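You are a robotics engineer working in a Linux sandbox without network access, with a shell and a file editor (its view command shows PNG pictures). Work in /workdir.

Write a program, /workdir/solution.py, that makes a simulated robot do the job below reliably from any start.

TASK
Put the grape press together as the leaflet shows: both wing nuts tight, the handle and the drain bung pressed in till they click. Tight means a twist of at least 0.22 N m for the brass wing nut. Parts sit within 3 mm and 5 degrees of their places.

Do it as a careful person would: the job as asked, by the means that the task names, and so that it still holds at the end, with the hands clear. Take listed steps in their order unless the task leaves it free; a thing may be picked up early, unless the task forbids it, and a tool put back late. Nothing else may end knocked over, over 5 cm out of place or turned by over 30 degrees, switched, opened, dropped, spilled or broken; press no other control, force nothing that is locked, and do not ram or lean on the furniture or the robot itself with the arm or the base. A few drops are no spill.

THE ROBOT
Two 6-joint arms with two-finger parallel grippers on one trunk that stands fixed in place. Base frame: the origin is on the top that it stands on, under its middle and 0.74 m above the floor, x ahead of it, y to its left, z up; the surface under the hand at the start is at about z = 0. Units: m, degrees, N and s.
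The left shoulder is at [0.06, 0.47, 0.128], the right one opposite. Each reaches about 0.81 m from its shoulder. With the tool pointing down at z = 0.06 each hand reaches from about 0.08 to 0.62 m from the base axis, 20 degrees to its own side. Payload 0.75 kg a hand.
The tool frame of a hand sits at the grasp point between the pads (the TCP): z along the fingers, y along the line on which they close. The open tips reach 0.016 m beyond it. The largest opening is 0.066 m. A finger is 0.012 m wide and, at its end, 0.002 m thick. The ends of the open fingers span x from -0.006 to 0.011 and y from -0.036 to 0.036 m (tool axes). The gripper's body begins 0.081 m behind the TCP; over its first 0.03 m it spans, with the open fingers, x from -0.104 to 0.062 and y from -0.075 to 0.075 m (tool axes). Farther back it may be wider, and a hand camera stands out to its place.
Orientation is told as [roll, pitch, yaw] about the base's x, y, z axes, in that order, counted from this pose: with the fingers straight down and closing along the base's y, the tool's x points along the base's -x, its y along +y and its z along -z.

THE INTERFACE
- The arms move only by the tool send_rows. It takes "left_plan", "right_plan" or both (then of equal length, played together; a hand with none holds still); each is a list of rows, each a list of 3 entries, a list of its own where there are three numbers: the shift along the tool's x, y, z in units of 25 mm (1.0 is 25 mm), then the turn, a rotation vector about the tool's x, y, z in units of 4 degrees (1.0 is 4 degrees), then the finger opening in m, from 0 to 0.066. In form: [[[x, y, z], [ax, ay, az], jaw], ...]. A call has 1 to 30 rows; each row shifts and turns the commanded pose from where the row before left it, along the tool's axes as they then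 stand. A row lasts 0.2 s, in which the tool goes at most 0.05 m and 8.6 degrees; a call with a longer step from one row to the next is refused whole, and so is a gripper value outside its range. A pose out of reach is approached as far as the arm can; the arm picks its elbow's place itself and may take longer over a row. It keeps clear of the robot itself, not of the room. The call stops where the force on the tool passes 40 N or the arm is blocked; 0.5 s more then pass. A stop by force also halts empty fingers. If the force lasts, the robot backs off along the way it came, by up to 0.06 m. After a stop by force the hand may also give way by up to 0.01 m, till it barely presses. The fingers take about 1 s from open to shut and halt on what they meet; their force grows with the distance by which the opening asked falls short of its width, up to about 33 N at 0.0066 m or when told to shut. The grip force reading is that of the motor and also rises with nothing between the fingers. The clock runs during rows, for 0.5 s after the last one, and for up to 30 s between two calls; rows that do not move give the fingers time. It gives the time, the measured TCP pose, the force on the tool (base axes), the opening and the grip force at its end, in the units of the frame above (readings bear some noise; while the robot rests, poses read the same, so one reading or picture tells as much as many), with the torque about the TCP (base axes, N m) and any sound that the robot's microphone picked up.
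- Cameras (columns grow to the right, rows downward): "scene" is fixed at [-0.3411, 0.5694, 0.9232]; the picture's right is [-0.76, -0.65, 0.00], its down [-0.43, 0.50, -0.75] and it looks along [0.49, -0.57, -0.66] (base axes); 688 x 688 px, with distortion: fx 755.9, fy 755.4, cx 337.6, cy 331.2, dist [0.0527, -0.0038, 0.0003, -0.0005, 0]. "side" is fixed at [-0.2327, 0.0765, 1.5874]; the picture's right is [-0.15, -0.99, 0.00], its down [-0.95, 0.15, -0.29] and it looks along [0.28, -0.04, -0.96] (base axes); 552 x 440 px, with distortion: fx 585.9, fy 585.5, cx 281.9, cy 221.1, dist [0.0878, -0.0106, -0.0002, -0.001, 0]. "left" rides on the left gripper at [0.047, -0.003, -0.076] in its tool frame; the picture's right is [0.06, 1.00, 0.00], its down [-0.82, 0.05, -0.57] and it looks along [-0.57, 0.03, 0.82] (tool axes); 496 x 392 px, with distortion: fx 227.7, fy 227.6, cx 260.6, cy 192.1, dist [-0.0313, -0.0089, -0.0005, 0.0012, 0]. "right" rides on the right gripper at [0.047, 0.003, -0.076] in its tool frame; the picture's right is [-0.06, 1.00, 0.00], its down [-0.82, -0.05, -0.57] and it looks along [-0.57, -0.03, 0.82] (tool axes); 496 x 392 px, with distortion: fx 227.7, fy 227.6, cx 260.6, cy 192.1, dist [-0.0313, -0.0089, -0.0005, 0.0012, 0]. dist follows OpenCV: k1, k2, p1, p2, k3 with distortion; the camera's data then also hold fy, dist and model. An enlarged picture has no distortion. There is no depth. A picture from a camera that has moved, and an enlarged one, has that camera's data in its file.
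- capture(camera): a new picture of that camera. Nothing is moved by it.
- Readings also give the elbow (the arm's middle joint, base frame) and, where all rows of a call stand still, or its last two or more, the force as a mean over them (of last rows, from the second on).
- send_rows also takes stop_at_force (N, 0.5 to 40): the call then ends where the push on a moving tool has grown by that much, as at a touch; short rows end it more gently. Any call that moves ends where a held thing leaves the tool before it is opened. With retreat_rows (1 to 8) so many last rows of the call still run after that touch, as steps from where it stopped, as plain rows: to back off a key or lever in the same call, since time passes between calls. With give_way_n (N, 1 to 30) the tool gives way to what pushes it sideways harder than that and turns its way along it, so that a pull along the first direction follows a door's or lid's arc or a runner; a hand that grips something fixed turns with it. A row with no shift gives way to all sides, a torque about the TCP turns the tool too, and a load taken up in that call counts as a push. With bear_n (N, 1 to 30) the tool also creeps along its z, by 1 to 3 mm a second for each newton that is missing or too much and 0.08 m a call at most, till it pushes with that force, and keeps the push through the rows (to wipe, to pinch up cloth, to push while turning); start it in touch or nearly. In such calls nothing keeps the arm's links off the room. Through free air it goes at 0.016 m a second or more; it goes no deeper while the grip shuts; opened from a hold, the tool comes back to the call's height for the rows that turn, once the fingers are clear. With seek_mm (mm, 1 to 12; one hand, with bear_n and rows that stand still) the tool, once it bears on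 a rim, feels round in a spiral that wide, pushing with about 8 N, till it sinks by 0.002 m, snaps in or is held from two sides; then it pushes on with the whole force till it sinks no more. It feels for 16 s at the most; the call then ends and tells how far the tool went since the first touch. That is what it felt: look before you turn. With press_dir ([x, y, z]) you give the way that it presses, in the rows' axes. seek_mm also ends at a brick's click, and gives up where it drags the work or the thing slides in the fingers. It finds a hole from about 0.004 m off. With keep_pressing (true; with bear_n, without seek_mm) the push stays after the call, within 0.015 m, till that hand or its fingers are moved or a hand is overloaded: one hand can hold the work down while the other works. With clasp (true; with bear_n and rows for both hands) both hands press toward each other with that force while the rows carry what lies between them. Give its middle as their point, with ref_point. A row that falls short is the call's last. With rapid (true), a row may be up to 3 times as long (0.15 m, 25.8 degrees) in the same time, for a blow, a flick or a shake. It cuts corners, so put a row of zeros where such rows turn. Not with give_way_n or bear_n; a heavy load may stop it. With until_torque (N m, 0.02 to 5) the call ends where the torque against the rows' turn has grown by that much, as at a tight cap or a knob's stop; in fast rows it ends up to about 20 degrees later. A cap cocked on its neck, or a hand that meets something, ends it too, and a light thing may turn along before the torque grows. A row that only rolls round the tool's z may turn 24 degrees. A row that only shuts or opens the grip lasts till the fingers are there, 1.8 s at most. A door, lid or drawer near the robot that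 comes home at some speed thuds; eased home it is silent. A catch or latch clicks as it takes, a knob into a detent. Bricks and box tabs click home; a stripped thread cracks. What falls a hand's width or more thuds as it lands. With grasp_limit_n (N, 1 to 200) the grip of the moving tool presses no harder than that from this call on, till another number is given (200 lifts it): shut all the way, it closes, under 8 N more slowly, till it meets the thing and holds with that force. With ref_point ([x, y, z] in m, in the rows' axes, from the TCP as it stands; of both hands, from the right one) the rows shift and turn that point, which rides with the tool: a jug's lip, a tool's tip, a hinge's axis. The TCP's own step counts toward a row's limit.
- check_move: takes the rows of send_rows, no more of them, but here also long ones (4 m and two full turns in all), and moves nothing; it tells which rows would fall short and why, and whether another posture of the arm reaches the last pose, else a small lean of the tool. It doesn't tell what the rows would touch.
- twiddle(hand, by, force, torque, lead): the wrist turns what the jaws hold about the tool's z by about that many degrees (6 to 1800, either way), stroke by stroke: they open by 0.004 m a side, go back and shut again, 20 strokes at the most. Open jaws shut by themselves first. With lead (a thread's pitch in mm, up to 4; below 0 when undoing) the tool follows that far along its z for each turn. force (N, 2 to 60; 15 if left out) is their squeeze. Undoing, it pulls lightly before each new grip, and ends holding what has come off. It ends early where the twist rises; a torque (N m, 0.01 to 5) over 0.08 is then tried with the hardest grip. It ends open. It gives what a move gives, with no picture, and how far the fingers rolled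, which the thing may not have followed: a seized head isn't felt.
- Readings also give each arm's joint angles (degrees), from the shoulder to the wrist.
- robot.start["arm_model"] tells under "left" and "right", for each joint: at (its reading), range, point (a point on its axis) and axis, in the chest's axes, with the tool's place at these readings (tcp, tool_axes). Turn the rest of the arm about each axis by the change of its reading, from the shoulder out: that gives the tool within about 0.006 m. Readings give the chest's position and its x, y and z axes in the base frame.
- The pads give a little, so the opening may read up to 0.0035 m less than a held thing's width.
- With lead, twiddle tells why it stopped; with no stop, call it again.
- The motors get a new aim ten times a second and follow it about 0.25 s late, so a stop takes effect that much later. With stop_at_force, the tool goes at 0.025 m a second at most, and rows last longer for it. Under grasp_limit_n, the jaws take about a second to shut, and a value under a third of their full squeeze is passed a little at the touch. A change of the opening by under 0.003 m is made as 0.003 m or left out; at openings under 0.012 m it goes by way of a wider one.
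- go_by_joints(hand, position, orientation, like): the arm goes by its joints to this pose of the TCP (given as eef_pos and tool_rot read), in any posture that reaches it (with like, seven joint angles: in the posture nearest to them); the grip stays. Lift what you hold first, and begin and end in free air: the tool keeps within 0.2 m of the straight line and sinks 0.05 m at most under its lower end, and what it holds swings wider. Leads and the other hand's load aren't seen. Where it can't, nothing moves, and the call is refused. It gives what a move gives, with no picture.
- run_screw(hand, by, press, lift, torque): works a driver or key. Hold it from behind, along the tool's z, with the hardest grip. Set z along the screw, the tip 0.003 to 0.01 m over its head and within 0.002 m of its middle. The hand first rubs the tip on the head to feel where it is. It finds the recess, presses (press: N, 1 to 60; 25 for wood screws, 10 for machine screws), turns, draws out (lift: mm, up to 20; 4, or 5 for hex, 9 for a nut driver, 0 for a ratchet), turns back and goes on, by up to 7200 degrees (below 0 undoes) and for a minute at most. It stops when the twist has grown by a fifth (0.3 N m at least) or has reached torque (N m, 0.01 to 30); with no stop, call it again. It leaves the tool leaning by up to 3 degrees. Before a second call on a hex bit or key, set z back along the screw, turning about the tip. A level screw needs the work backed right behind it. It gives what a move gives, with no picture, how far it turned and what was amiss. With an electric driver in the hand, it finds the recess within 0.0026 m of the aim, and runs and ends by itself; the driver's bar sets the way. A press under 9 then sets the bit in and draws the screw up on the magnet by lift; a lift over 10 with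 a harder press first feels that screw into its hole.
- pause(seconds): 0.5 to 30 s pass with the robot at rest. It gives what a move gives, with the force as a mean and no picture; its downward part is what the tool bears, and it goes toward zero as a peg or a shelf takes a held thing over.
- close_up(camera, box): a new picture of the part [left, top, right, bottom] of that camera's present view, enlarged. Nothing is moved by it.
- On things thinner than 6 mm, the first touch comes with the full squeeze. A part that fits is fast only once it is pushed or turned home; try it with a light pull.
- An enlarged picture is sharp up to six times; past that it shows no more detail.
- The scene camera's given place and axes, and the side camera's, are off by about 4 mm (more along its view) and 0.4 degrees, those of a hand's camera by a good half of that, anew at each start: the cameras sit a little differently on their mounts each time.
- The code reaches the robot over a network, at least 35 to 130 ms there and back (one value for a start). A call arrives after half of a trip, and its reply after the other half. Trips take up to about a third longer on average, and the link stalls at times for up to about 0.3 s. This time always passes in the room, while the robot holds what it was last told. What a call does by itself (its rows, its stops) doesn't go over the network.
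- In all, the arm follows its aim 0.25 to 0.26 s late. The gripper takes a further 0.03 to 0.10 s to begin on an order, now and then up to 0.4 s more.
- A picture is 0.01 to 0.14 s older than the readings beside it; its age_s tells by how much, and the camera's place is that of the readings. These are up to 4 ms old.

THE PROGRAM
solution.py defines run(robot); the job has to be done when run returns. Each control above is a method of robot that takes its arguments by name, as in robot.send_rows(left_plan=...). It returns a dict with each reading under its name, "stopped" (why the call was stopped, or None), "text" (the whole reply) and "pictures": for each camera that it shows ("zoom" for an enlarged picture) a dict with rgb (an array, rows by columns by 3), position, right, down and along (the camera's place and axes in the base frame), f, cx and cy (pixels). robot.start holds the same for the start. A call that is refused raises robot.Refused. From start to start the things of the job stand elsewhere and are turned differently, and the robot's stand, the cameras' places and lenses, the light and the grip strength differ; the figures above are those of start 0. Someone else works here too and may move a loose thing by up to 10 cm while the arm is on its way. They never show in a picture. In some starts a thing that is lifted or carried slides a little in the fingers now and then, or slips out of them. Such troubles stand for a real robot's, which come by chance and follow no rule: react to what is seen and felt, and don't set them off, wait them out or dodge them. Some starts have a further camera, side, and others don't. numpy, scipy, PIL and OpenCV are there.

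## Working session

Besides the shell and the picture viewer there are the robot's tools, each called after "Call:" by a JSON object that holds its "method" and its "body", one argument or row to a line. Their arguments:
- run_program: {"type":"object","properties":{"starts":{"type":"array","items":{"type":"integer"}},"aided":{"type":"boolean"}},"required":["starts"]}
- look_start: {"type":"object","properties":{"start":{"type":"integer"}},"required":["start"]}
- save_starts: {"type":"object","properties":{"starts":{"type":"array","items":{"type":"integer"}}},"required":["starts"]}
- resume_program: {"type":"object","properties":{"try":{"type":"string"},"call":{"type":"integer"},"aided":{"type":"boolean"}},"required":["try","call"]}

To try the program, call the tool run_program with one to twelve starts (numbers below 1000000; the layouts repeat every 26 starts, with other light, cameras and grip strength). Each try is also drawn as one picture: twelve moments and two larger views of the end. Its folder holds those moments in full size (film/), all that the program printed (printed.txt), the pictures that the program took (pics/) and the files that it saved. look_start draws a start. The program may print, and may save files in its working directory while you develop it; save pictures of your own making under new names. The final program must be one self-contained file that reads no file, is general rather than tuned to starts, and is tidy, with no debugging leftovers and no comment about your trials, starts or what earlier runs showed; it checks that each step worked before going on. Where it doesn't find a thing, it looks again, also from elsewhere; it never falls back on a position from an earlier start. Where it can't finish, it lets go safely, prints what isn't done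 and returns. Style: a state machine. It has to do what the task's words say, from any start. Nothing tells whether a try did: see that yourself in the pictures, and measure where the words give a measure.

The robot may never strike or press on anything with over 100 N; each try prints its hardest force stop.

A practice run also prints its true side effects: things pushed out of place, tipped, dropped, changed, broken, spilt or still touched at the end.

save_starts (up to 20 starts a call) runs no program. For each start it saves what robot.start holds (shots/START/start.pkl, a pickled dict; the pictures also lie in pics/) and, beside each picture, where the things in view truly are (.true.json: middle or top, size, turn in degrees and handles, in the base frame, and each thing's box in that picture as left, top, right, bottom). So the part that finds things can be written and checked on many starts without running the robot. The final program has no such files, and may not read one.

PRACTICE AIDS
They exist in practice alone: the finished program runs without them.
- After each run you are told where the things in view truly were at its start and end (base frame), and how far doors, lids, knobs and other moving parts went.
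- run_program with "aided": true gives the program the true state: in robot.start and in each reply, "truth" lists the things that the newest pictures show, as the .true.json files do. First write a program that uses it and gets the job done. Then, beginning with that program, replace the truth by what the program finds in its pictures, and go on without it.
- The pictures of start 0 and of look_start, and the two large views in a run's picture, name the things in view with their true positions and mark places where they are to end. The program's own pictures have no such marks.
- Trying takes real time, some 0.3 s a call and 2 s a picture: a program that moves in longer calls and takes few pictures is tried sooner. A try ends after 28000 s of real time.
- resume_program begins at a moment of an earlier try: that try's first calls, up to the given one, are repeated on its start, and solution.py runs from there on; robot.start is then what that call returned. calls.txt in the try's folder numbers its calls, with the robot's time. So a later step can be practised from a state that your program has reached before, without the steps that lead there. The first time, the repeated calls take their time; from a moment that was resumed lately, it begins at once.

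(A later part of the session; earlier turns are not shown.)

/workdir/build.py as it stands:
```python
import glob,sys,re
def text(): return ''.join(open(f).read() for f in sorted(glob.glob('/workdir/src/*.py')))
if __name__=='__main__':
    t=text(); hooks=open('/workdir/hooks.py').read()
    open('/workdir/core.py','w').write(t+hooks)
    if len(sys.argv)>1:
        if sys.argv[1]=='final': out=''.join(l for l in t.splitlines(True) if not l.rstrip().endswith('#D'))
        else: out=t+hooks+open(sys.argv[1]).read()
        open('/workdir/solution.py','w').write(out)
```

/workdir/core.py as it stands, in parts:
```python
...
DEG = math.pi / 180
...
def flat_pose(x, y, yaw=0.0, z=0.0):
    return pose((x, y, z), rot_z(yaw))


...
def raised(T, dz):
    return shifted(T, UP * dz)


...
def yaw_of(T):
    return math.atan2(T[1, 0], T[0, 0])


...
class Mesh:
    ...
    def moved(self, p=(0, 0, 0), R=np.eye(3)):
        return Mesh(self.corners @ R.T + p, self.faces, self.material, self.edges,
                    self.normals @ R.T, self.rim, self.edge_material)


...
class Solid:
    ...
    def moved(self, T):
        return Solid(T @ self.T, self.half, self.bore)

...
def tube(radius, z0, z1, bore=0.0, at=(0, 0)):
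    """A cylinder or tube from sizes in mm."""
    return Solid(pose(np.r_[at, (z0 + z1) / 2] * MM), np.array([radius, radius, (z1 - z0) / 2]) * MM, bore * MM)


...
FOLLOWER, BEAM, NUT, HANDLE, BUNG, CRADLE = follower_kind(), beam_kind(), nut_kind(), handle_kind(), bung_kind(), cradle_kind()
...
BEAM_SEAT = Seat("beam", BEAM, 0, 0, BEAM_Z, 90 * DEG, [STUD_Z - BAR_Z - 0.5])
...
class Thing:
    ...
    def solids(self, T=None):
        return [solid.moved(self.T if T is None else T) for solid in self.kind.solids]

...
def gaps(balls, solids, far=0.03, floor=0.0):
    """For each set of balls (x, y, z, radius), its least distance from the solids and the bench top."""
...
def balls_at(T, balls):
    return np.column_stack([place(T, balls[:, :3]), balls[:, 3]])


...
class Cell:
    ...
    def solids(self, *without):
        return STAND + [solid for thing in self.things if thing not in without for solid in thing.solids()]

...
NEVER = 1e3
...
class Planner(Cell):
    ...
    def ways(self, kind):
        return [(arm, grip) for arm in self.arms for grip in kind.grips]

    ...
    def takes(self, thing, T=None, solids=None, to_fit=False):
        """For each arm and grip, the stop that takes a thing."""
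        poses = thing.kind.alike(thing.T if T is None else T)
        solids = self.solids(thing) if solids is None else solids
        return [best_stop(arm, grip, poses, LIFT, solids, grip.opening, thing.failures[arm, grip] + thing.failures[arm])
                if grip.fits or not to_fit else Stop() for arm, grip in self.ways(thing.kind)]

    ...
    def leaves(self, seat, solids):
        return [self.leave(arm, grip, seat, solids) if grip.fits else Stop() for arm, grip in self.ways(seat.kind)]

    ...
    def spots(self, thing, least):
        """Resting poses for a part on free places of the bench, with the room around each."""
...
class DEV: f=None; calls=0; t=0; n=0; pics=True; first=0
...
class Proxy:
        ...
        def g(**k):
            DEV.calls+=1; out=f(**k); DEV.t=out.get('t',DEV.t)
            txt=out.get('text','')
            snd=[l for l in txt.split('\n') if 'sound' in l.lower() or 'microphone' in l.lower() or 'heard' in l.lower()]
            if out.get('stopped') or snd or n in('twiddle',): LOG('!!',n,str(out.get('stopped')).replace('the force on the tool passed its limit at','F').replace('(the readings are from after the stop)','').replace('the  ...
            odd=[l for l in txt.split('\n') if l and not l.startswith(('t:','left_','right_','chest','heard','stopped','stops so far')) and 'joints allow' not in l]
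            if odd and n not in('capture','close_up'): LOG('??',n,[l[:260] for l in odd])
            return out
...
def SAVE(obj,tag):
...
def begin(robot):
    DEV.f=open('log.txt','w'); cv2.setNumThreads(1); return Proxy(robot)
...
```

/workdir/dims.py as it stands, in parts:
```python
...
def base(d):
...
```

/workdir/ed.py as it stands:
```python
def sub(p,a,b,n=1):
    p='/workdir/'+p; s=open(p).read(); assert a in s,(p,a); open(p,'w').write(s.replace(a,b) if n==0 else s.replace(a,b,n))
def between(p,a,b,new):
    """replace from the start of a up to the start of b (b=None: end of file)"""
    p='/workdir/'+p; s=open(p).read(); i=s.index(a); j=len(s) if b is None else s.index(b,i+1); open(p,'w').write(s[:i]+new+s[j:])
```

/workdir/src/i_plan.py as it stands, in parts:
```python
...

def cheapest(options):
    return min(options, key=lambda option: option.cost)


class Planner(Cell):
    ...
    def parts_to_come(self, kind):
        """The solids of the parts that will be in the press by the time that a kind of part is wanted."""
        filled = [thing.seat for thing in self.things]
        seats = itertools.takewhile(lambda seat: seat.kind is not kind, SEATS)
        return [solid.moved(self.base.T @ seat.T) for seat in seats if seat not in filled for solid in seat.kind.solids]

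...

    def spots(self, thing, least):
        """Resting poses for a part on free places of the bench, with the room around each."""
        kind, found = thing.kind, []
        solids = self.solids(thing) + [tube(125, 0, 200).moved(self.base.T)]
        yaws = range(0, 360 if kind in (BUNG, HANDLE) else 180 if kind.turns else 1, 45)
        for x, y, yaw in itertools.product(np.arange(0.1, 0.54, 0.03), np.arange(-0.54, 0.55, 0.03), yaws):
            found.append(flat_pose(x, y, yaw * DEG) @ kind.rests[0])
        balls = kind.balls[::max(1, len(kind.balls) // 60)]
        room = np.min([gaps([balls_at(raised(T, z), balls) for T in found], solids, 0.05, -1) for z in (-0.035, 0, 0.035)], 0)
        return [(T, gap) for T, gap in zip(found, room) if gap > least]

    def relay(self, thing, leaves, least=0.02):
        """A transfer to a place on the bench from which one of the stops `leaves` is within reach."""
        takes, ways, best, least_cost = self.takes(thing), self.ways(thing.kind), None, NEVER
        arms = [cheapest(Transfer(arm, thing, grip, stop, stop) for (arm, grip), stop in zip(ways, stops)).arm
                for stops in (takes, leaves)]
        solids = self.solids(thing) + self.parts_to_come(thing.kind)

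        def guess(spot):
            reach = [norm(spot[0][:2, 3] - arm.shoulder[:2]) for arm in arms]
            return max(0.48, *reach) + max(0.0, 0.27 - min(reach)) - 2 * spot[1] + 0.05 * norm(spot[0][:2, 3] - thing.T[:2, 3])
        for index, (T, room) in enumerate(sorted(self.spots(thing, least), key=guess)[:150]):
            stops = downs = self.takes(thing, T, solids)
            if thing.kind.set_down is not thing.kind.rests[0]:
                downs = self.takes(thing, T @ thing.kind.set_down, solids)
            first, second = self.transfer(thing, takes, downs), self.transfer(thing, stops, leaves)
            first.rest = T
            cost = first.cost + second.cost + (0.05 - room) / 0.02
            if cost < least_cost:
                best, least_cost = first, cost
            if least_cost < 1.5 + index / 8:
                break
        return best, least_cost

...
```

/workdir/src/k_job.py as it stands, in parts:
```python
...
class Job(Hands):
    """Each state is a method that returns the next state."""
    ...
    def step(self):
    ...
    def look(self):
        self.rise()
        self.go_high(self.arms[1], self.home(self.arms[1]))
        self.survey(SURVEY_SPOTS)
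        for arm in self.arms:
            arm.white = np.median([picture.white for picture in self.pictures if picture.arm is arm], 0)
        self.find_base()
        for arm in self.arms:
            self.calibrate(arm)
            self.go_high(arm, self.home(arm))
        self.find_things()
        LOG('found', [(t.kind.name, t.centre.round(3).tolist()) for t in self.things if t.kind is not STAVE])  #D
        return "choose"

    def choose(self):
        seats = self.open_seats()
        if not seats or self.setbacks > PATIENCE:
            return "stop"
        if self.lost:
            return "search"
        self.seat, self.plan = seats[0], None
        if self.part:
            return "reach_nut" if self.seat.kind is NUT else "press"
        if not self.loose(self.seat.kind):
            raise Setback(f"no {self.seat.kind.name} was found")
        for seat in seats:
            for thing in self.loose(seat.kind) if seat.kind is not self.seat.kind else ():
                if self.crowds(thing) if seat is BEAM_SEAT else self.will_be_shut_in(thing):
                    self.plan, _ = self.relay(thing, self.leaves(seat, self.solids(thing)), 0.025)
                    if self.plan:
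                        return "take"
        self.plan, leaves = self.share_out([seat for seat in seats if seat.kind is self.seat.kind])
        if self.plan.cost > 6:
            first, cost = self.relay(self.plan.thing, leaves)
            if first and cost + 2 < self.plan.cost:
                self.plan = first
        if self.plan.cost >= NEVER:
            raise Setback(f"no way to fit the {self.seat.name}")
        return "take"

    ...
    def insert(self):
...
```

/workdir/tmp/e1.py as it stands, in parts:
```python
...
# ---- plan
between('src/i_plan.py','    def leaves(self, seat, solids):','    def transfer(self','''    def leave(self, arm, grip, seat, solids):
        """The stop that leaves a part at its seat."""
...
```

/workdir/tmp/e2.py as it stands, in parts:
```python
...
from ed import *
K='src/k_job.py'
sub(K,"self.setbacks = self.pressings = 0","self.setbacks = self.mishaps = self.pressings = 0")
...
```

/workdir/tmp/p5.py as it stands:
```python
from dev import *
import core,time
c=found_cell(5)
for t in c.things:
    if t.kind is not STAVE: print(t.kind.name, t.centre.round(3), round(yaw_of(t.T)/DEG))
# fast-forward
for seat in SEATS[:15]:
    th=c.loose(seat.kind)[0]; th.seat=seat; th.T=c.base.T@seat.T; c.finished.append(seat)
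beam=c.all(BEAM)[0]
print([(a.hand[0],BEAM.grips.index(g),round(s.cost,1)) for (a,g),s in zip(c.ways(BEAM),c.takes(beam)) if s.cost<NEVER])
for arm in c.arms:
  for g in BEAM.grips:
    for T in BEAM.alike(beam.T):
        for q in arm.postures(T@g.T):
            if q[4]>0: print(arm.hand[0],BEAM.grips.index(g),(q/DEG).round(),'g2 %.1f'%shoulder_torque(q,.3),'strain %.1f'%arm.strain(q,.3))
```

```bash
cd /workdir && cat >> tmp/p5.py <<'E'
print('leaves',[(a.hand[0],BEAM.grips.index(g),round(s.cost,1)) for (a,g),s in zip(c.ways(BEAM),c.leaves(BEAM_SEAT,c.solids(beam))) if s.cost<NEVER])
sp=c.spots(beam,0.02)
print(len(sp))
sol=c.solids(beam)
rows=[]
for T,room in sp:
    if abs(T[1,3])<0.13:
        t=c.takes(beam,T,sol); w=c.ways(BEAM)
        l=min((s.cost,BEAM.grips.index(g)) for (a,g),s in zip(w,t) if a.hand=='left'); r=min((s.cost,BEAM.grips.index(g)) for (a,g),s in zip(w,t) if a.hand=='right' and g.fits)
        print(T[:2,3].round(2),round(yaw_of(T)/DEG),'room %.0f'%(room*1e3),'l %.1f/%d r %.1f/%d'%(*l,*r))
E
./py tmp/p5.py | sed -n '/leaves/,$p'
```

```text
leaves [('r', 6, 1.0), ('r', 7, 2.7), ('r', 8, 1.2), ('r', 9, 0.2), ('r', 10, 0.0), ('r', 11, 0.0), ('r', 12, 0.0)]
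474
[0.28 0.12] 135 room 21 l 0.0/0 r 1000.0/6
[0.31 0.12] 135 room 35 l 0.0/0 r 1000.0/6
[0.34 0.09] 135 room 31 l 0.0/2 r 1000.0/6
[0.34 0.12] 135 room 50 l 0.0/1 r 1000.0/6
[0.37 0.06] 135 room 31 l 0.0/3 r 1000.0/6
[0.37 0.09] 0 room 30 l 0.0/0 r 1000.0/6
[0.37 0.09] 135 room 50 l 0.0/2 r 1000.0/6
[0.37 0.12] 0 room 37 l 0.0/0 r 1000.0/6
[0.37 0.12] 135 room 50 l 0.0/1 r 1000.0/6
[0.4  0.03] 135 room 28 l 0.4/4 r 1000.0/6
[0.4  0.06] 135 room 40 l 0.0/4 r 1000.0/6
[0.4  0.09] 135 room 39 l 0.0/3 r 1000.0/6
[0.4  0.12] 90 room 21 l 0.0/0 r 1000.0/6
[0.4  0.12] 135 room 39 l 0.0/2 r 1000.0/6
[0.43 0.09] 90 room 24 l 0.0/5 r 1000.0/6
[0.43 0.12] 45 room 26 l 0.0/9 r 1000.0/6
[0.43 0.12] 90 room 42 l 0.0/3 r 1000.0/6
[ 0.46 -0.12] 90 room 27 l 1000.0/0 r 0.8/9
[ 0.46 -0.09] 90 room 26 l 1000.0/0 r 3.0/10
[ 0.46 -0.06] 90 room 30 l 1000.0/0 r 1000.0/6
[ 0.46 -0.03] 90 room 29 l 1000.0/0 r 1000.0/6
[0.46 0.  ] 90 room 29 l 1000.0/0 r 1000.0/6
[0.46 0.03] 90 room 31 l 1000.0/0 r 1000.0/6
[0.46 0.06] 90 room 38 l 1.6/12 r 1000.0/6
[0.46 0.09] 90 room 48 l 0.1/12 r 1000.0/6
[0.46 0.12] 90 room 48 l 0.0/11 r 1000.0/6
[ 0.49 -0.12] 90 room 23 l 1000.0/0 r 0.3/11
[ 0.49 -0.09] 90 room 22 l 1000.0/0 r 2.2/11
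[ 0.49 -0.06] 90 room 22 l 1000.0/0 r 1000.0/6
[ 0.49 -0.03] 90 room 21 l 1000.0/0 r 1000.0/6
[0.49 0.  ] 90 room 21 l 1000.0/0 r 1000.0/6
```

```bash
cd /workdir && cat > tmp/e3.py <<'E'
import sys; sys.path.insert(0,'/workdir')
from ed import *
between('src/i_plan.py','    def spots(self','        takes, ways, best','''    def room_at(self, kind, poses, solids, rises):
        balls = kind.balls[::max(1, len(kind.balls) // 60)]
        return np.min([gaps([balls_at(raised(T, z), balls) for T in poses], solids, 0.05, -1) for z in rises], 0)

    def spots(self, thing, least):
        """Resting poses for a part on free places of the bench, with the room around each."""
        kind = thing.kind
        found = resting_poses(kind, np.arange(0.1, 0.54, 0.03), np.arange(-0.54, 0.55, 0.03), 45)
        room = self.room_at(kind, found, self.solids(thing) + [tube(125, 0, 200).moved(self.base.T)], (-0.035, 0, 0.035))
        return [(T, gap) for T, gap in zip(found, room) if gap > least]

    def tight_spots(self, thing):
        """Resting poses between the two arms at which a part just fits in."""
        kind = thing.kind
        found = resting_poses(kind, np.arange(0.08, 0.42, 0.015), np.arange(-0.12, 0.13, 0.015), 22.5)
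        room = self.room_at(kind, found, self.solids(thing) + self.parts_to_come(kind), (0, 0.035))
        return [(T, gap / 2) for T, gap in zip(found, room) if gap > 0.01]

    def relay(self, thing, leaves, spots):
        """A transfer to a place on the bench from which one of the stops `leaves` is within reach."""
''')
sub('src/i_plan.py','sorted(self.spots(thing, least), key=guess)','sorted(spots, key=guess)')
sub('src/i_plan.py','''def cheapest(options):''','''def resting_poses(kind, xs, ys, yaw_step):
    yaws = np.arange(0, 360 if kind in (BUNG, HANDLE) else 180 if kind.turns else 1, yaw_step) * DEG
    return [flat_pose(x, y, yaw) @ kind.rests[0] for x, y, yaw in itertools.product(xs, ys, yaws)]


def cheapest(options):''')
K='src/k_job.py'
sub(K,"self.relay(thing, self.leaves(seat, self.solids(thing)), 0.025)","self.relay(thing, self.leaves(seat, self.solids(thing)), self.spots(thing, 0.025))")
sub(K,'''        if self.plan.cost > 6:
            first, cost = self.relay(self.plan.thing, leaves)
            if first and cost + 2 < self.plan.cost:
                self.plan = first
''','''        thing, cost = self.plan.thing, self.plan.cost
        for tight in (False, True):
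            if cost > cheapest(leaves).cost + (9 if tight else 4) and cost > 6:
                first, both = self.relay(thing, leaves, self.tight_spots(thing) if tight else self.spots(thing, 0.02))
                if first and both + 2 < cost:
                    self.plan, cost = first, both
''')
sub(K,'''        return "choose"

    def choose''','''        SAVE(self, 'found')  #D
        return "choose"

    def choose''')
E
python3 tmp/e3.py && python3 build.py && ./py tmp/p3.py 5 12; sed -n '/^def found_cell/,/^LAY/p' dev.py
cat > x_look.py <<'E'

def run(robot):
    robot=begin(robot); c=Job(robot)
    while c.state!='choose' and DEV.t<400: c.step()
    print(len(c.things),len(c.lost),'t %.0f'%DEV.t)
E
```

```text
5 58s eare l3 4.2 | top  r3 1.6 | foll r2 0.2 | [relay beam l2 0.1 (0.12,0.00) 10s] | beam r9 0.7 | left r1 5.7 | righ r0 0.2 | [relay handle l9 1.0 (0.46,0.03) 20s] | hand r4 3.5 | [relay bung r8 7.3 (0.34,-0.46) 13s] | bung r3 0.5
12 40s [relay beam l5 0.9 (0.10,-0.06) 2s] | stav l5 5.2 | stav l4 3.7 | eare l3 4.4 | top  r3 1.6 | foll r2 0.2 | beam r10 0.8 | [relay wing nut r5 19.9 (0.34,-0.33) 19s] | left r2 5.8 | righ r0 0.1 | [relay handle l9 0.7 (0.13,-0.00) 6s] | hand r1 0.6 | bung r3 0.5
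def found_cell(s):
    import os
    f=f'/workdir/tmp/things_{s}.pkl'
    if not os.path.exists(f):
        c=survey_cell(s); c.find_things()
        pickle.dump((c.robot.start,[(a.nominal_mount,a.offsets,a.mount_error) for a in c.arms],[([n for n,v in globals().items() if v is t.kind and n.isupper()][0],t.T) for t in c.things]),open(f,'wb'))
    st,A,th=pickle.load(open(f,'rb')); c=Job(Fake(st))
    for a,v in zip(c.arms,A): a.nominal_mount,a.offsets,a.mount_error=v
    c.things=[Thing(globals()[n],T) for n,T in th]; c.base=c.things[0]; c.calibration=Calibration(c.arms,c.base.T)
    return c
LAY=[2,3,5,6,7,9,12,14,16,19,22,23]
```

```bash
cd /workdir && python3 build.py x_look.py
```

```text
(no output)
```

Call:
{"method": "run_program", "body": {
  "starts": [0,1,4,8,10,11,13,15,17,18,20,21]
}}

```text
start 0: the program ran to its end; ended at 145 s after 69 calls; force stops 0; side effects: none; picture: runs/043_start0/film.png
truly, at the start (base frame, m): oak stave middle [0.083, 0.144, 0.066], turned -80.0 degrees; oak stave middle [0.134, 0.153, 0.066], turned -80.0 degrees; oak stave middle [0.091, 0.098, 0.066], turned -80.0 degrees; oak stave middle [0.143, 0.108, 0.066], turned -80.0 degrees; oak stave middle [0.1, 0.053, 0.066], turned -80.0 degrees; oak stave middle [0.151, 0.062, 0.066], turned -80.0 degrees; oak stave middle [0.187, -0.304, 0.066], turned -84.0 degrees; oak stave middle [0.239, -0.298, 0.066], turned -84.0 degrees; oak stave middle [0.192, -0.349, 0.066], turned -84.0 degrees; oak stave middle [0.244, -0.344, 0.066], turned -84.0 degrees; oak stave middle [0.197, -0.395, 0.066], turned -84.0 degrees; oak stave middle [0.249, -0.39, 0.066], turned -84.0 degrees; black eared hoop middle [0.425, 0.051, 0.008], turned -83.0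 degrees; tinned top hoop middle [0.426, -0.221, 0.01], turned 79.0 degrees; press follower middle [0.439, -0.531, 0.042], turned -156.0 degrees; red press beam middle [0.377, 0.071, 0.044], turned 98.0 degrees
truly, at the end (base frame, m): oak stave middle [0.083, 0.144, 0.066], turned -80.0 degrees; oak stave middle [0.134, 0.153, 0.066], turned -80.0 degrees; oak stave middle [0.091, 0.098, 0.066], turned -80.0 degrees; oak stave middle [0.143, 0.108, 0.066], turned -80.0 degrees; oak stave middle [0.1, 0.053, 0.066], turned -80.0 degrees; oak stave middle [0.151, 0.062, 0.066], turned -80.0 degrees; oak stave middle [0.187, -0.304, 0.066], turned -84.0 degrees; oak stave middle [0.239, -0.298, 0.066], turned -84.0 degrees; oak stave middle [0.192, -0.349, 0.066], turned -84.0 degrees; oak stave middle [0.244, -0.344, 0.066], turned -84.0 degrees; oak stave middle [0.197, -0.395, 0.066], turned -84.0 degrees; oak stave middle [0.249, -0.39, 0.066], turned -84.0 degrees; black eared hoop middle [0.425, 0.051, 0.008], turned -83.0 degrees; tinned top hoop middle [0.426, -0.221, 0.01], turned 79.0 degrees; press follower middle [0.439, -0.531, 0.042], turned -156.0 degrees; red press beam middle [0.377, 0.071, 0.044], turned 98.0 degrees
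26 0 t 145

start 1: the program ran to its end; ended at 148 s after 67 calls; force stops 0; side effects: none; picture: runs/043_start1/film.png
truly, at the start (base frame, m): oak stave middle [0.187, 0.308, 0.066], turned -84.0 degrees; oak stave middle [0.239, 0.313, 0.066], turned -84.0 degrees; oak stave middle [0.192, 0.262, 0.066], turned -84.0 degrees; oak stave middle [0.244, 0.267, 0.066], turned -84.0 degrees; oak stave middle [0.197, 0.216, 0.066], turned -84.0 degrees; oak stave middle [0.249, 0.222, 0.066], turned -84.0 degrees; oak stave middle [0.218, -0.187, 0.066], turned -98.0 degrees; oak stave middle [0.269, -0.193, 0.066], turned -98.0 degrees; oak stave middle [0.212, -0.232, 0.066], turned -98.0 degrees; oak stave middle [0.263, -0.239, 0.066], turned -98.0 degrees; oak stave middle [0.206, -0.278, 0.066], turned -98.0 degrees; oak stave middle [0.257, -0.285, 0.066], turned -98.0 degrees; black eared hoop middle [0.394, 0.188, 0.008], turned -83.0 degrees; tinned top hoop middle [0.418, -0.279, 0.01], turned -63.0 degrees; press follower middle [0.235, -0.547, 0.042], turned 29.0 degrees; red press beam middle [0.513, 0.456, 0.044], turned -101.0 degrees
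truly, at the end (base frame, m): oak stave middle [0.187, 0.308, 0.066], turned -84.0 degrees; oak stave middle [0.239, 0.313, 0.066], turned -84.0 degrees; oak stave middle [0.192, 0.262, 0.066], turned -84.0 degrees; oak stave middle [0.244, 0.267, 0.066], turned -84.0 degrees; oak stave middle [0.197, 0.216, 0.066], turned -84.0 degrees; oak stave middle [0.249, 0.222, 0.066], turned -84.0 degrees; oak stave middle [0.218, -0.187, 0.066], turned -98.0 degrees; oak stave middle [0.269, -0.193, 0.066], turned -98.0 degrees; oak stave middle [0.212, -0.232, 0.066], turned -98.0 degrees; oak stave middle [0.263, -0.239, 0.066], turned -98.0 degrees; oak stave middle [0.206, -0.278, 0.066], turned -98.0 degrees; oak stave middle [0.257, -0.285, 0.066], turned -98.0 degrees; black eared hoop middle [0.394, 0.188, 0.008], turned -83.0 degrees; tinned top hoop middle [0.418, -0.279, 0.01], turned -63.0 degrees; press follower middle [0.235, -0.547, 0.042], turned 29.0 degrees; red press beam middle [0.513, 0.456, 0.044], turned -101.0 degrees
26 0 t 148

start 4: the program ran to its end; ended at 154 s after 68 calls; force stops 0; side effects: none; picture: runs/043_start4/film.png
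truly, at the start (base frame, m): oak stave middle [0.191, 0.203, 0.066], turned -94.0 degrees; oak stave middle [0.243, 0.199, 0.066], turned -94.0 degrees; oak stave middle [0.187, 0.157, 0.066], turned -94.0 degrees; oak stave middle [0.239, 0.153, 0.066], turned -94.0 degrees; oak stave middle [0.184, 0.111, 0.066], turned -94.0 degrees; oak stave middle [0.236, 0.107, 0.066], turned -94.0 degrees; oak stave middle [0.206, -0.203, 0.066], turned -92.0 degrees; oak stave middle [0.258, -0.205, 0.066], turned -92.0 degrees; oak stave middle [0.205, -0.249, 0.066], turned -92.0 degrees; oak stave middle [0.257, -0.251, 0.066], turned -92.0 degrees; oak stave middle [0.203, -0.295, 0.066], turned -92.0 degrees; oak stave middle [0.255, -0.297, 0.066], turned -92.0 degrees; black eared hoop middle [0.411, 0.115, 0.008], turned -82.0 degrees; tinned top hoop middle [0.398, -0.189, 0.01], turned -97.0 degrees; press follower middle [0.315, -0.401, 0.042], turned -87.0 degrees; red press beam middle [0.39, 0.488, 0.044], turned -154.0 degrees
truly, at the end (base frame, m): oak stave middle [0.191, 0.203, 0.066], turned -94.0 degrees; oak stave middle [0.243, 0.199, 0.066], turned -94.0 degrees; oak stave middle [0.187, 0.157, 0.066], turned -94.0 degrees; oak stave middle [0.239, 0.153, 0.066], turned -94.0 degrees; oak stave middle [0.184, 0.111, 0.066], turned -94.0 degrees; oak stave middle [0.236, 0.107, 0.066], turned -94.0 degrees; oak stave middle [0.206, -0.203, 0.066], turned -92.0 degrees; oak stave middle [0.258, -0.205, 0.066], turned -92.0 degrees; oak stave middle [0.205, -0.249, 0.066], turned -92.0 degrees; oak stave middle [0.257, -0.251, 0.066], turned -92.0 degrees; oak stave middle [0.203, -0.295, 0.066], turned -92.0 degrees; oak stave middle [0.255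, -0.297, 0.066], turned -92.0 degrees; black eared hoop middle [0.411, 0.115, 0.008], turned -82.0 degrees; tinned top hoop middle [0.398, -0.189, 0.01], turned -97.0 degrees; press follower middle [0.315, -0.401, 0.042], turned -87.0 degrees; red press beam middle [0.39, 0.488, 0.044], turned -154.0 degrees
26 0 t 154

start 8: the program ran to its end; ended at 142 s after 68 calls; force stops 0; side effects: none; picture: runs/043_start8/film.png
truly, at the start (base frame, m): oak stave middle [0.127, 0.121, 0.066], turned -57.0 degrees; oak stave middle [0.171, 0.149, 0.066], turned -57.0 degrees; oak stave middle [0.152, 0.082, 0.066], turned -57.0 degrees; oak stave middle [0.196, 0.111, 0.066], turned -57.0 degrees; oak stave middle [0.178, 0.044, 0.066], turned -57.0 degrees; oak stave middle [0.221, 0.072, 0.066], turned -57.0 degrees; oak stave middle [0.204, -0.331, 0.066], turned -87.0 degrees; oak stave middle [0.256, -0.329, 0.066], turned -87.0 degrees; oak stave middle [0.206, -0.377, 0.066], turned -87.0 degrees; oak stave middle [0.258, -0.374, 0.066], turned -87.0 degrees; oak stave middle [0.209, -0.423, 0.066], turned -87.0 degrees; oak stave middle [0.261, -0.42, 0.066], turned -87.0 degrees; black eared hoop middle [0.406, 0.112, 0.008], turned -80.0 degrees; tinned top hoop middle [0.414, -0.235, 0.01], turned -79.0 degrees; press follower middle [0.47, -0.492, 0.042], turned 85.0 degrees; red press beam middle [0.319, 0.41, 0.044], turned 45.0 degrees
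truly, at the end (base frame, m): oak stave middle [0.127, 0.121, 0.066], turned -57.0 degrees; oak stave middle [0.171, 0.149, 0.066], turned -57.0 degrees; oak stave middle [0.152, 0.082, 0.066], turned -57.0 degrees; oak stave middle [0.196, 0.111, 0.066], turned -57.0 degrees; oak stave middle [0.178, 0.044, 0.066], turned -57.0 degrees; oak stave middle [0.221, 0.072, 0.066], turned -57.0 degrees; oak stave middle [0.204, -0.331, 0.066], turned -87.0 degrees; oak stave middle [0.256, -0.329, 0.066], turned -87.0 degrees; oak stave middle [0.206, -0.377, 0.066], turned -87.0 degrees; oak stave middle [0.258, -0.374, 0.066], turned -87.0 degrees; oak stave middle [0.209, -0.423, 0.066], turned -87.0 degrees; oak stave middle [0.261, -0.42, 0.066], turned -87.0 degrees; black eared hoop middle [0.406, 0.112, 0.008], turned -80.0 degrees; tinned top hoop middle [0.414, -0.235, 0.01], turned -79.0 degrees; press follower middle [0.47, -0.492, 0.042], turned 85.0 degrees; red press beam middle [0.319, 0.41, 0.044], turned 45.0 degrees
26 0 t 142

start 10: the program ran to its end; ended at 147 s after 68 calls; force stops 0; side effects: none; picture: runs/043_start10/film.png
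truly, at the start (base frame, m): oak stave middle [0.115, 0.068, 0.066], turned -52.0 degrees; oak stave middle [0.156, 0.101, 0.066], turned -52.0 degrees; oak stave middle [0.144, 0.032, 0.066], turned -52.0 degrees; oak stave middle [0.185, 0.064, 0.066], turned -52.0 degrees; oak stave middle [0.172, -0.004, 0.066], turned -52.0 degrees; oak stave middle [0.213, 0.028, 0.066], turned -52.0 degrees; oak stave middle [0.232, -0.322, 0.066], turned -89.0 degrees; oak stave middle [0.284, -0.32, 0.066], turned -89.0 degrees; oak stave middle [0.233, -0.368, 0.066], turned -89.0 degrees; oak stave middle [0.285, -0.366, 0.066], turned -89.0 degrees; oak stave middle [0.234, -0.414, 0.066], turned -89.0 degrees; oak stave middle [0.286, -0.412, 0.066], turned -89.0 degrees; black eared hoop middle [0.405, 0.088, 0.008], turned -87.0 degrees; tinned top hoop middle [0.481, -0.476, 0.01], turned -13.0 degrees; press follower middle [0.189, -0.595, 0.042], turned 97.0 degrees; red press beam middle [0.133, 0.316, 0.044], turned -139.0 degrees
truly, at the end (base frame, m): oak stave middle [0.115, 0.068, 0.066], turned -52.0 degrees; oak stave middle [0.156, 0.101, 0.066], turned -52.0 degrees; oak stave middle [0.144, 0.032, 0.066], turned -52.0 degrees; oak stave middle [0.185, 0.064, 0.066], turned -52.0 degrees; oak stave middle [0.172, -0.004, 0.066], turned -52.0 degrees; oak stave middle [0.213, 0.028, 0.066], turned -52.0 degrees; oak stave middle [0.232, -0.322, 0.066], turned -89.0 degrees; oak stave middle [0.284, -0.32, 0.066], turned -89.0 degrees; oak stave middle [0.233, -0.368, 0.066], turned -89.0 degrees; oak stave middle [0.285, -0.366, 0.066], turned -89.0 degrees; oak stave middle [0.234, -0.414, 0.066], turned -89.0 degrees; oak stave middle [0.286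, -0.412, 0.066], turned -89.0 degrees; black eared hoop middle [0.405, 0.088, 0.008], turned -87.0 degrees; tinned top hoop middle [0.481, -0.476, 0.01], turned -13.0 degrees; press follower middle [0.189, -0.595, 0.042], turned 97.0 degrees; red press beam middle [0.133, 0.316, 0.044], turned -139.0 degrees
26 0 t 147

start 11: the program ran to its end; ended at 147 s after 67 calls; force stops 0; side effects: none; picture: runs/043_start11/film.png
truly, at the start (base frame, m): oak stave middle [0.133, 0.226, 0.066], turned -98.0 degrees; oak stave middle [0.184, 0.219, 0.066], turned -98.0 degrees; oak stave middle [0.126, 0.181, 0.066], turned -98.0 degrees; oak stave middle [0.178, 0.174, 0.066], turned -98.0 degrees; oak stave middle [0.12, 0.135, 0.066], turned -98.0 degrees; oak stave middle [0.171, 0.128, 0.066], turned -98.0 degrees; oak stave middle [0.07, -0.166, 0.066], turned -61.0 degrees; oak stave middle [0.115, -0.141, 0.066], turned -61.0 degrees; oak stave middle [0.092, -0.206, 0.066], turned -61.0 degrees; oak stave middle [0.137, -0.181, 0.066], turned -61.0 degrees; oak stave middle [0.114, -0.247, 0.066], turned -61.0 degrees; oak stave middle [0.16, -0.222, 0.066], turned -61.0 degrees; black eared hoop middle [0.395, 0.21, 0.008], turned -88.0 degrees; tinned top hoop middle [0.443, -0.186, 0.01], turned -89.0 degrees; press follower middle [0.498, -0.359, 0.042], turned -174.0 degrees; red press beam middle [0.503, 0.262, 0.044], turned 10.0 degrees
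truly, at the end (base frame, m): oak stave middle [0.133, 0.226, 0.066], turned -98.0 degrees; oak stave middle [0.184, 0.219, 0.066], turned -98.0 degrees; oak stave middle [0.126, 0.181, 0.066], turned -98.0 degrees; oak stave middle [0.178, 0.174, 0.066], turned -98.0 degrees; oak stave middle [0.12, 0.135, 0.066], turned -98.0 degrees; oak stave middle [0.171, 0.128, 0.066], turned -98.0 degrees; oak stave middle [0.07, -0.166, 0.066], turned -61.0 degrees; oak stave middle [0.115, -0.141, 0.066], turned -61.0 degrees; oak stave middle [0.092, -0.206, 0.066], turned -61.0 degrees; oak stave middle [0.137, -0.181, 0.066], turned -61.0 degrees; oak stave middle [0.114, -0.247, 0.066], turned -61.0 degrees; oak stave middle [0.16, -0.222, 0.066], turned -61.0 degrees; black eared hoop middle [0.395, 0.21, 0.008], turned -88.0 degrees; tinned top hoop middle [0.443, -0.186, 0.01], turned -89.0 degrees; press follower middle [0.498, -0.359, 0.042], turned -174.0 degrees; red press beam middle [0.503, 0.262, 0.044], turned 10.0 degrees
26 0 t 147

start 13: the program ran to its end; ended at 136 s after 67 calls; force stops 0; side effects: none; picture: runs/043_start13/film.png
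truly, at the start (base frame, m): oak stave middle [0.198, 0.188, 0.066], turned -100.0 degrees; oak stave middle [0.249, 0.179, 0.066], turned -100.0 degrees; oak stave middle [0.19, 0.143, 0.066], turned -100.0 degrees; oak stave middle [0.241, 0.134, 0.066], turned -100.0 degrees; oak stave middle [0.182, 0.098, 0.066], turned -100.0 degrees; oak stave middle [0.233, 0.089, 0.066], turned -100.0 degrees; oak stave middle [0.227, -0.243, 0.066], turned -89.0 degrees; oak stave middle [0.279, -0.242, 0.066], turned -89.0 degrees; oak stave middle [0.227, -0.289, 0.066], turned -89.0 degrees; oak stave middle [0.279, -0.288, 0.066], turned -89.0 degrees; oak stave middle [0.228, -0.335, 0.066], turned -89.0 degrees; oak stave middle [0.28, -0.334, 0.066], turned -89.0 degrees; black eared hoop middle [0.422, 0.109, 0.008], turned -87.0 degrees; tinned top hoop middle [0.412, -0.26, 0.01], turned -101.0 degrees; press follower middle [0.322, -0.444, 0.042], turned -99.0 degrees; red press beam middle [0.463, 0.118, 0.044], turned 76.0 degrees
truly, at the end (base frame, m): oak stave middle [0.198, 0.188, 0.066], turned -100.0 degrees; oak stave middle [0.249, 0.179, 0.066], turned -100.0 degrees; oak stave middle [0.19, 0.143, 0.066], turned -100.0 degrees; oak stave middle [0.241, 0.134, 0.066], turned -100.0 degrees; oak stave middle [0.182, 0.098, 0.066], turned -100.0 degrees; oak stave middle [0.233, 0.089, 0.066], turned -100.0 degrees; oak stave middle [0.227, -0.243, 0.066], turned -89.0 degrees; oak stave middle [0.279, -0.242, 0.066], turned -89.0 degrees; oak stave middle [0.227, -0.289, 0.066], turned -89.0 degrees; oak stave middle [0.279, -0.288, 0.066], turned -89.0 degrees; oak stave middle [0.228, -0.335, 0.066], turned -89.0 degrees; oak stave middle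 [0.28, -0.334, 0.066], turned -89.0 degrees; black eared hoop middle [0.422, 0.109, 0.008], turned -87.0 degrees; tinned top hoop middle [0.412, -0.26, 0.01], turned -101.0 degrees; press follower middle [0.322, -0.444, 0.042], turned -99.0 degrees; red press beam middle [0.463, 0.118, 0.044], turned 76.0 degrees
25 1 t 136

start 15: the program ran to its end; ended at 139 s after 67 calls; force stops 0; side effects: none; picture: runs/043_start15/film.png
truly, at the start (base frame, m): oak stave middle [0.18, 0.162, 0.066], turned -125.0 degrees; oak stave middle [0.222, 0.132, 0.066], turned -125.0 degrees; oak stave middle [0.153, 0.124, 0.066], turned -125.0 degrees; oak stave middle [0.196, 0.094, 0.066], turned -125.0 degrees; oak stave middle [0.127, 0.087, 0.066], turned -125.0 degrees; oak stave middle [0.169, 0.057, 0.066], turned -125.0 degrees; oak stave middle [0.227, -0.246, 0.066], turned -91.0 degrees; oak stave middle [0.279, -0.247, 0.066], turned -91.0 degrees; oak stave middle [0.226, -0.292, 0.066], turned -91.0 degrees; oak stave middle [0.278, -0.293, 0.066], turned -91.0 degrees; oak stave middle [0.225, -0.338, 0.066], turned -91.0 degrees; oak stave middle [0.277, -0.339, 0.066], turned -91.0 degrees; black eared hoop middle [0.407, 0.098, 0.008], turned 91.0 degrees; tinned top hoop middle [0.411, -0.225, 0.01], turned -102.0 degrees; press follower middle [0.503, -0.432, 0.042], turned 24.0 degrees; red press beam middle [0.431, 0.103, 0.044], turned 114.0 degrees
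truly, at the end (base frame, m): oak stave middle [0.18, 0.162, 0.066], turned -125.0 degrees; oak stave middle [0.222, 0.132, 0.066], turned -125.0 degrees; oak stave middle [0.153, 0.124, 0.066], turned -125.0 degrees; oak stave middle [0.196, 0.094, 0.066], turned -125.0 degrees; oak stave middle [0.127, 0.087, 0.066], turned -125.0 degrees; oak stave middle [0.169, 0.057, 0.066], turned -125.0 degrees; oak stave middle [0.227, -0.246, 0.066], turned -91.0 degrees; oak stave middle [0.279, -0.247, 0.066], turned -91.0 degrees; oak stave middle [0.226, -0.292, 0.066], turned -91.0 degrees; oak stave middle [0.278, -0.293, 0.066], turned -91.0 degrees; oak stave middle [0.225, -0.338, 0.066], turned -91.0 degrees; oak stave middle [0.277, -0.339, 0.066], turned -91.0 degrees; black eared hoop middle [0.407, 0.098, 0.008], turned 91.0 degrees; tinned top hoop middle [0.411, -0.225, 0.01], turned -102.0 degrees; press follower middle [0.503, -0.432, 0.042], turned 24.0 degrees; red press beam middle [0.431, 0.103, 0.044], turned 114.0 degrees
26 0 t 139

start 17: the program ran to its end; ended at 143 s after 67 calls; force stops 0; side effects: none; picture: runs/043_start17/film.png
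truly, at the start (base frame, m): oak stave middle [0.066, 0.24, 0.066], turned -52.0 degrees; oak stave middle [0.107, 0.272, 0.066], turned -52.0 degrees; oak stave middle [0.094, 0.203, 0.066], turned -52.0 degrees; oak stave middle [0.135, 0.235, 0.066], turned -52.0 degrees; oak stave middle [0.122, 0.167, 0.066], turned -52.0 degrees; oak stave middle [0.163, 0.199, 0.066], turned -52.0 degrees; oak stave middle [0.175, -0.175, 0.066], turned -104.0 degrees; oak stave middle [0.226, -0.188, 0.066], turned -104.0 degrees; oak stave middle [0.164, -0.22, 0.066], turned -104.0 degrees; oak stave middle [0.214, -0.233, 0.066], turned -104.0 degrees; oak stave middle [0.153, -0.265, 0.066], turned -104.0 degrees; oak stave middle [0.203, -0.277, 0.066], turned -104.0 degrees; black eared hoop middle [0.395, 0.215, 0.008], turned -90.0 degrees; tinned top hoop middle [0.429, -0.113, 0.01], turned 74.0 degrees; press follower middle [0.446, -0.29, 0.042], turned -164.0 degrees; red press beam middle [0.504, 0.381, 0.044], turned 93.0 degrees
truly, at the end (base frame, m): oak stave middle [0.066, 0.24, 0.066], turned -52.0 degrees; oak stave middle [0.107, 0.272, 0.066], turned -52.0 degrees; oak stave middle [0.094, 0.203, 0.066], turned -52.0 degrees; oak stave middle [0.135, 0.235, 0.066], turned -52.0 degrees; oak stave middle [0.122, 0.167, 0.066], turned -52.0 degrees; oak stave middle [0.163, 0.199, 0.066], turned -52.0 degrees; oak stave middle [0.175, -0.175, 0.066], turned -104.0 degrees; oak stave middle [0.226, -0.188, 0.066], turned -104.0 degrees; oak stave middle [0.164, -0.22, 0.066], turned -104.0 degrees; oak stave middle [0.214, -0.233, 0.066], turned -104.0 degrees; oak stave middle [0.153, -0.265, 0.066], turned -104.0 degrees; oak stave middle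 [0.203, -0.277, 0.066], turned -104.0 degrees; black eared hoop middle [0.395, 0.215, 0.008], turned -90.0 degrees; tinned top hoop middle [0.429, -0.113, 0.01], turned 74.0 degrees; press follower middle [0.446, -0.29, 0.042], turned -164.0 degrees; red press beam middle [0.504, 0.381, 0.044], turned 93.0 degrees
26 0 t 143

start 18: the program ran to its end; ended at 136 s after 67 calls; force stops 0; side effects: none; picture: runs/043_start18/film.png
truly, at the start (base frame, m): oak stave middle [0.162, 0.201, 0.066], turned -122.0 degrees; oak stave middle [0.206, 0.174, 0.066], turned -122.0 degrees; oak stave middle [0.137, 0.162, 0.066], turned -122.0 degrees; oak stave middle [0.182, 0.135, 0.066], turned -122.0 degrees; oak stave middle [0.113, 0.123, 0.066], turned -122.0 degrees; oak stave middle [0.157, 0.096, 0.066], turned -122.0 degrees; oak stave middle [0.169, -0.096, 0.066], turned -83.0 degrees; oak stave middle [0.221, -0.09, 0.066], turned -83.0 degrees; oak stave middle [0.174, -0.142, 0.066], turned -83.0 degrees; oak stave middle [0.226, -0.136, 0.066], turned -83.0 degrees; oak stave middle [0.18, -0.187, 0.066], turned -83.0 degrees; oak stave middle [0.231, -0.181, 0.066], turned -83.0 degrees; black eared hoop middle [0.395, 0.215, 0.008], turned -90.0 degrees; tinned top hoop middle [0.391, -0.122, 0.01], turned -4.0 degrees; press follower middle [0.336, -0.327, 0.042], turned 100.0 degrees; red press beam middle [0.346, 0.139, 0.044], turned -97.0 degrees
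truly, at the end (base frame, m): oak stave middle [0.162, 0.201, 0.066], turned -122.0 degrees; oak stave middle [0.206, 0.174, 0.066], turned -122.0 degrees; oak stave middle [0.137, 0.162, 0.066], turned -122.0 degrees; oak stave middle [0.182, 0.135, 0.066], turned -122.0 degrees; oak stave middle [0.113, 0.123, 0.066], turned -122.0 degrees; oak stave middle [0.157, 0.096, 0.066], turned -122.0 degrees; oak stave middle [0.169, -0.096, 0.066], turned -83.0 degrees; oak stave middle [0.221, -0.09, 0.066], turned -83.0 degrees; oak stave middle [0.174, -0.142, 0.066], turned -83.0 degrees; oak stave middle [0.226, -0.136, 0.066], turned -83.0 degrees; oak stave middle [0.18, -0.187, 0.066], turned -83.0 degrees; oak stave middle [0.231, -0.181, 0.066], turned -83.0 degrees; black eared hoop middle [0.395, 0.215, 0.008], turned -90.0 degrees; tinned top hoop middle [0.391, -0.122, 0.01], turned -4.0 degrees; press follower middle [0.336, -0.327, 0.042], turned 100.0 degrees; red press beam middle [0.346, 0.139, 0.044], turned -97.0 degrees
26 0 t 136

start 20: the program ran to its end; ended at 145 s after 69 calls; force stops 0; side effects: none; picture: runs/043_start20/film.png
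truly, at the start (base frame, m): oak stave middle [0.115, 0.268, 0.066], turned -70.0 degrees; oak stave middle [0.163, 0.286, 0.066], turned -70.0 degrees; oak stave middle [0.13, 0.225, 0.066], turned -70.0 degrees; oak stave middle [0.179, 0.243, 0.066], turned -70.0 degrees; oak stave middle [0.146, 0.181, 0.066], turned -70.0 degrees; oak stave middle [0.195, 0.199, 0.066], turned -70.0 degrees; oak stave middle [0.262, -0.11, 0.066], turned -112.0 degrees; oak stave middle [0.31, -0.13, 0.066], turned -112.0 degrees; oak stave middle [0.244, -0.153, 0.066], turned -112.0 degrees; oak stave middle [0.292, -0.172, 0.066], turned -112.0 degrees; oak stave middle [0.227, -0.195, 0.066], turned -112.0 degrees; oak stave middle [0.275, -0.215, 0.066], turned -112.0 degrees; black eared hoop middle [0.363, 0.33, 0.008], turned -74.0 degrees; tinned top hoop middle [0.509, -0.213, 0.01], turned 114.0 degrees; press follower middle [0.468, -0.392, 0.042], turned 73.0 degrees; red press beam middle [0.198, 0.587, 0.044], turned -53.0 degrees
truly, at the end (base frame, m): oak stave middle [0.115, 0.268, 0.066], turned -70.0 degrees; oak stave middle [0.163, 0.286, 0.066], turned -70.0 degrees; oak stave middle [0.13, 0.225, 0.066], turned -70.0 degrees; oak stave middle [0.179, 0.243, 0.066], turned -70.0 degrees; oak stave middle [0.146, 0.181, 0.066], turned -70.0 degrees; oak stave middle [0.195, 0.199, 0.066], turned -70.0 degrees; oak stave middle [0.262, -0.11, 0.066], turned -112.0 degrees; oak stave middle [0.31, -0.13, 0.066], turned -112.0 degrees; oak stave middle [0.244, -0.153, 0.066], turned -112.0 degrees; oak stave middle [0.292, -0.172, 0.066], turned -112.0 degrees; oak stave middle [0.227, -0.195, 0.066], turned -112.0 degrees; oak stave middle [0.275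, -0.215, 0.066], turned -112.0 degrees; black eared hoop middle [0.363, 0.33, 0.008], turned -74.0 degrees; tinned top hoop middle [0.509, -0.213, 0.01], turned 114.0 degrees; press follower middle [0.468, -0.392, 0.042], turned 73.0 degrees; red press beam middle [0.198, 0.587, 0.044], turned -53.0 degrees
26 0 t 145

start 21: the program ran to its end; ended at 149 s after 71 calls; force stops 0; side effects: none; picture: runs/043_start21/film.png
truly, at the start (base frame, m): oak stave middle [0.115, 0.257, 0.066], turned -86.0 degrees; oak stave middle [0.167, 0.26, 0.066], turned -86.0 degrees; oak stave middle [0.118, 0.211, 0.066], turned -86.0 degrees; oak stave middle [0.17, 0.214, 0.066], turned -86.0 degrees; oak stave middle [0.121, 0.165, 0.066], turned -86.0 degrees; oak stave middle [0.173, 0.168, 0.066], turned -86.0 degrees; oak stave middle [0.17, -0.061, 0.066], turned -82.0 degrees; oak stave middle [0.221, -0.054, 0.066], turned -82.0 degrees; oak stave middle [0.176, -0.107, 0.066], turned -82.0 degrees; oak stave middle [0.228, -0.099, 0.066], turned -82.0 degrees; oak stave middle [0.183, -0.152, 0.066], turned -82.0 degrees; oak stave middle [0.234, -0.145, 0.066], turned -82.0 degrees; black eared hoop middle [0.391, 0.355, 0.008], turned -92.0 degrees; tinned top hoop middle [0.43, -0.017, 0.01], turned -104.0 degrees; press follower middle [0.327, -0.413, 0.042], turned -79.0 degrees; red press beam middle [0.391, 0.482, 0.044], turned 102.0 degrees
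truly, at the end (base frame, m): oak stave middle [0.115, 0.257, 0.066], turned -86.0 degrees; oak stave middle [0.167, 0.26, 0.066], turned -86.0 degrees; oak stave middle [0.118, 0.211, 0.066], turned -86.0 degrees; oak stave middle [0.17, 0.214, 0.066], turned -86.0 degrees; oak stave middle [0.121, 0.165, 0.066], turned -86.0 degrees; oak stave middle [0.173, 0.168, 0.066], turned -86.0 degrees; oak stave middle [0.17, -0.061, 0.066], turned -82.0 degrees; oak stave middle [0.221, -0.054, 0.066], turned -82.0 degrees; oak stave middle [0.176, -0.107, 0.066], turned -82.0 degrees; oak stave middle [0.228, -0.099, 0.066], turned -82.0 degrees; oak stave middle [0.183, -0.152, 0.066], turned -82.0 degrees; oak stave middle [0.234, -0.145, 0.066], turned -82.0 degrees; black eared hoop middle [0.391, 0.355, 0.008], turned -92.0 degrees; tinned top hoop middle [0.43, -0.017, 0.01], turned -104.0 degrees; press follower middle [0.327, -0.413, 0.042], turned -79.0 degrees; red press beam middle [0.391, 0.482, 0.044], turned 102.0 degrees
25 1 t 149
```

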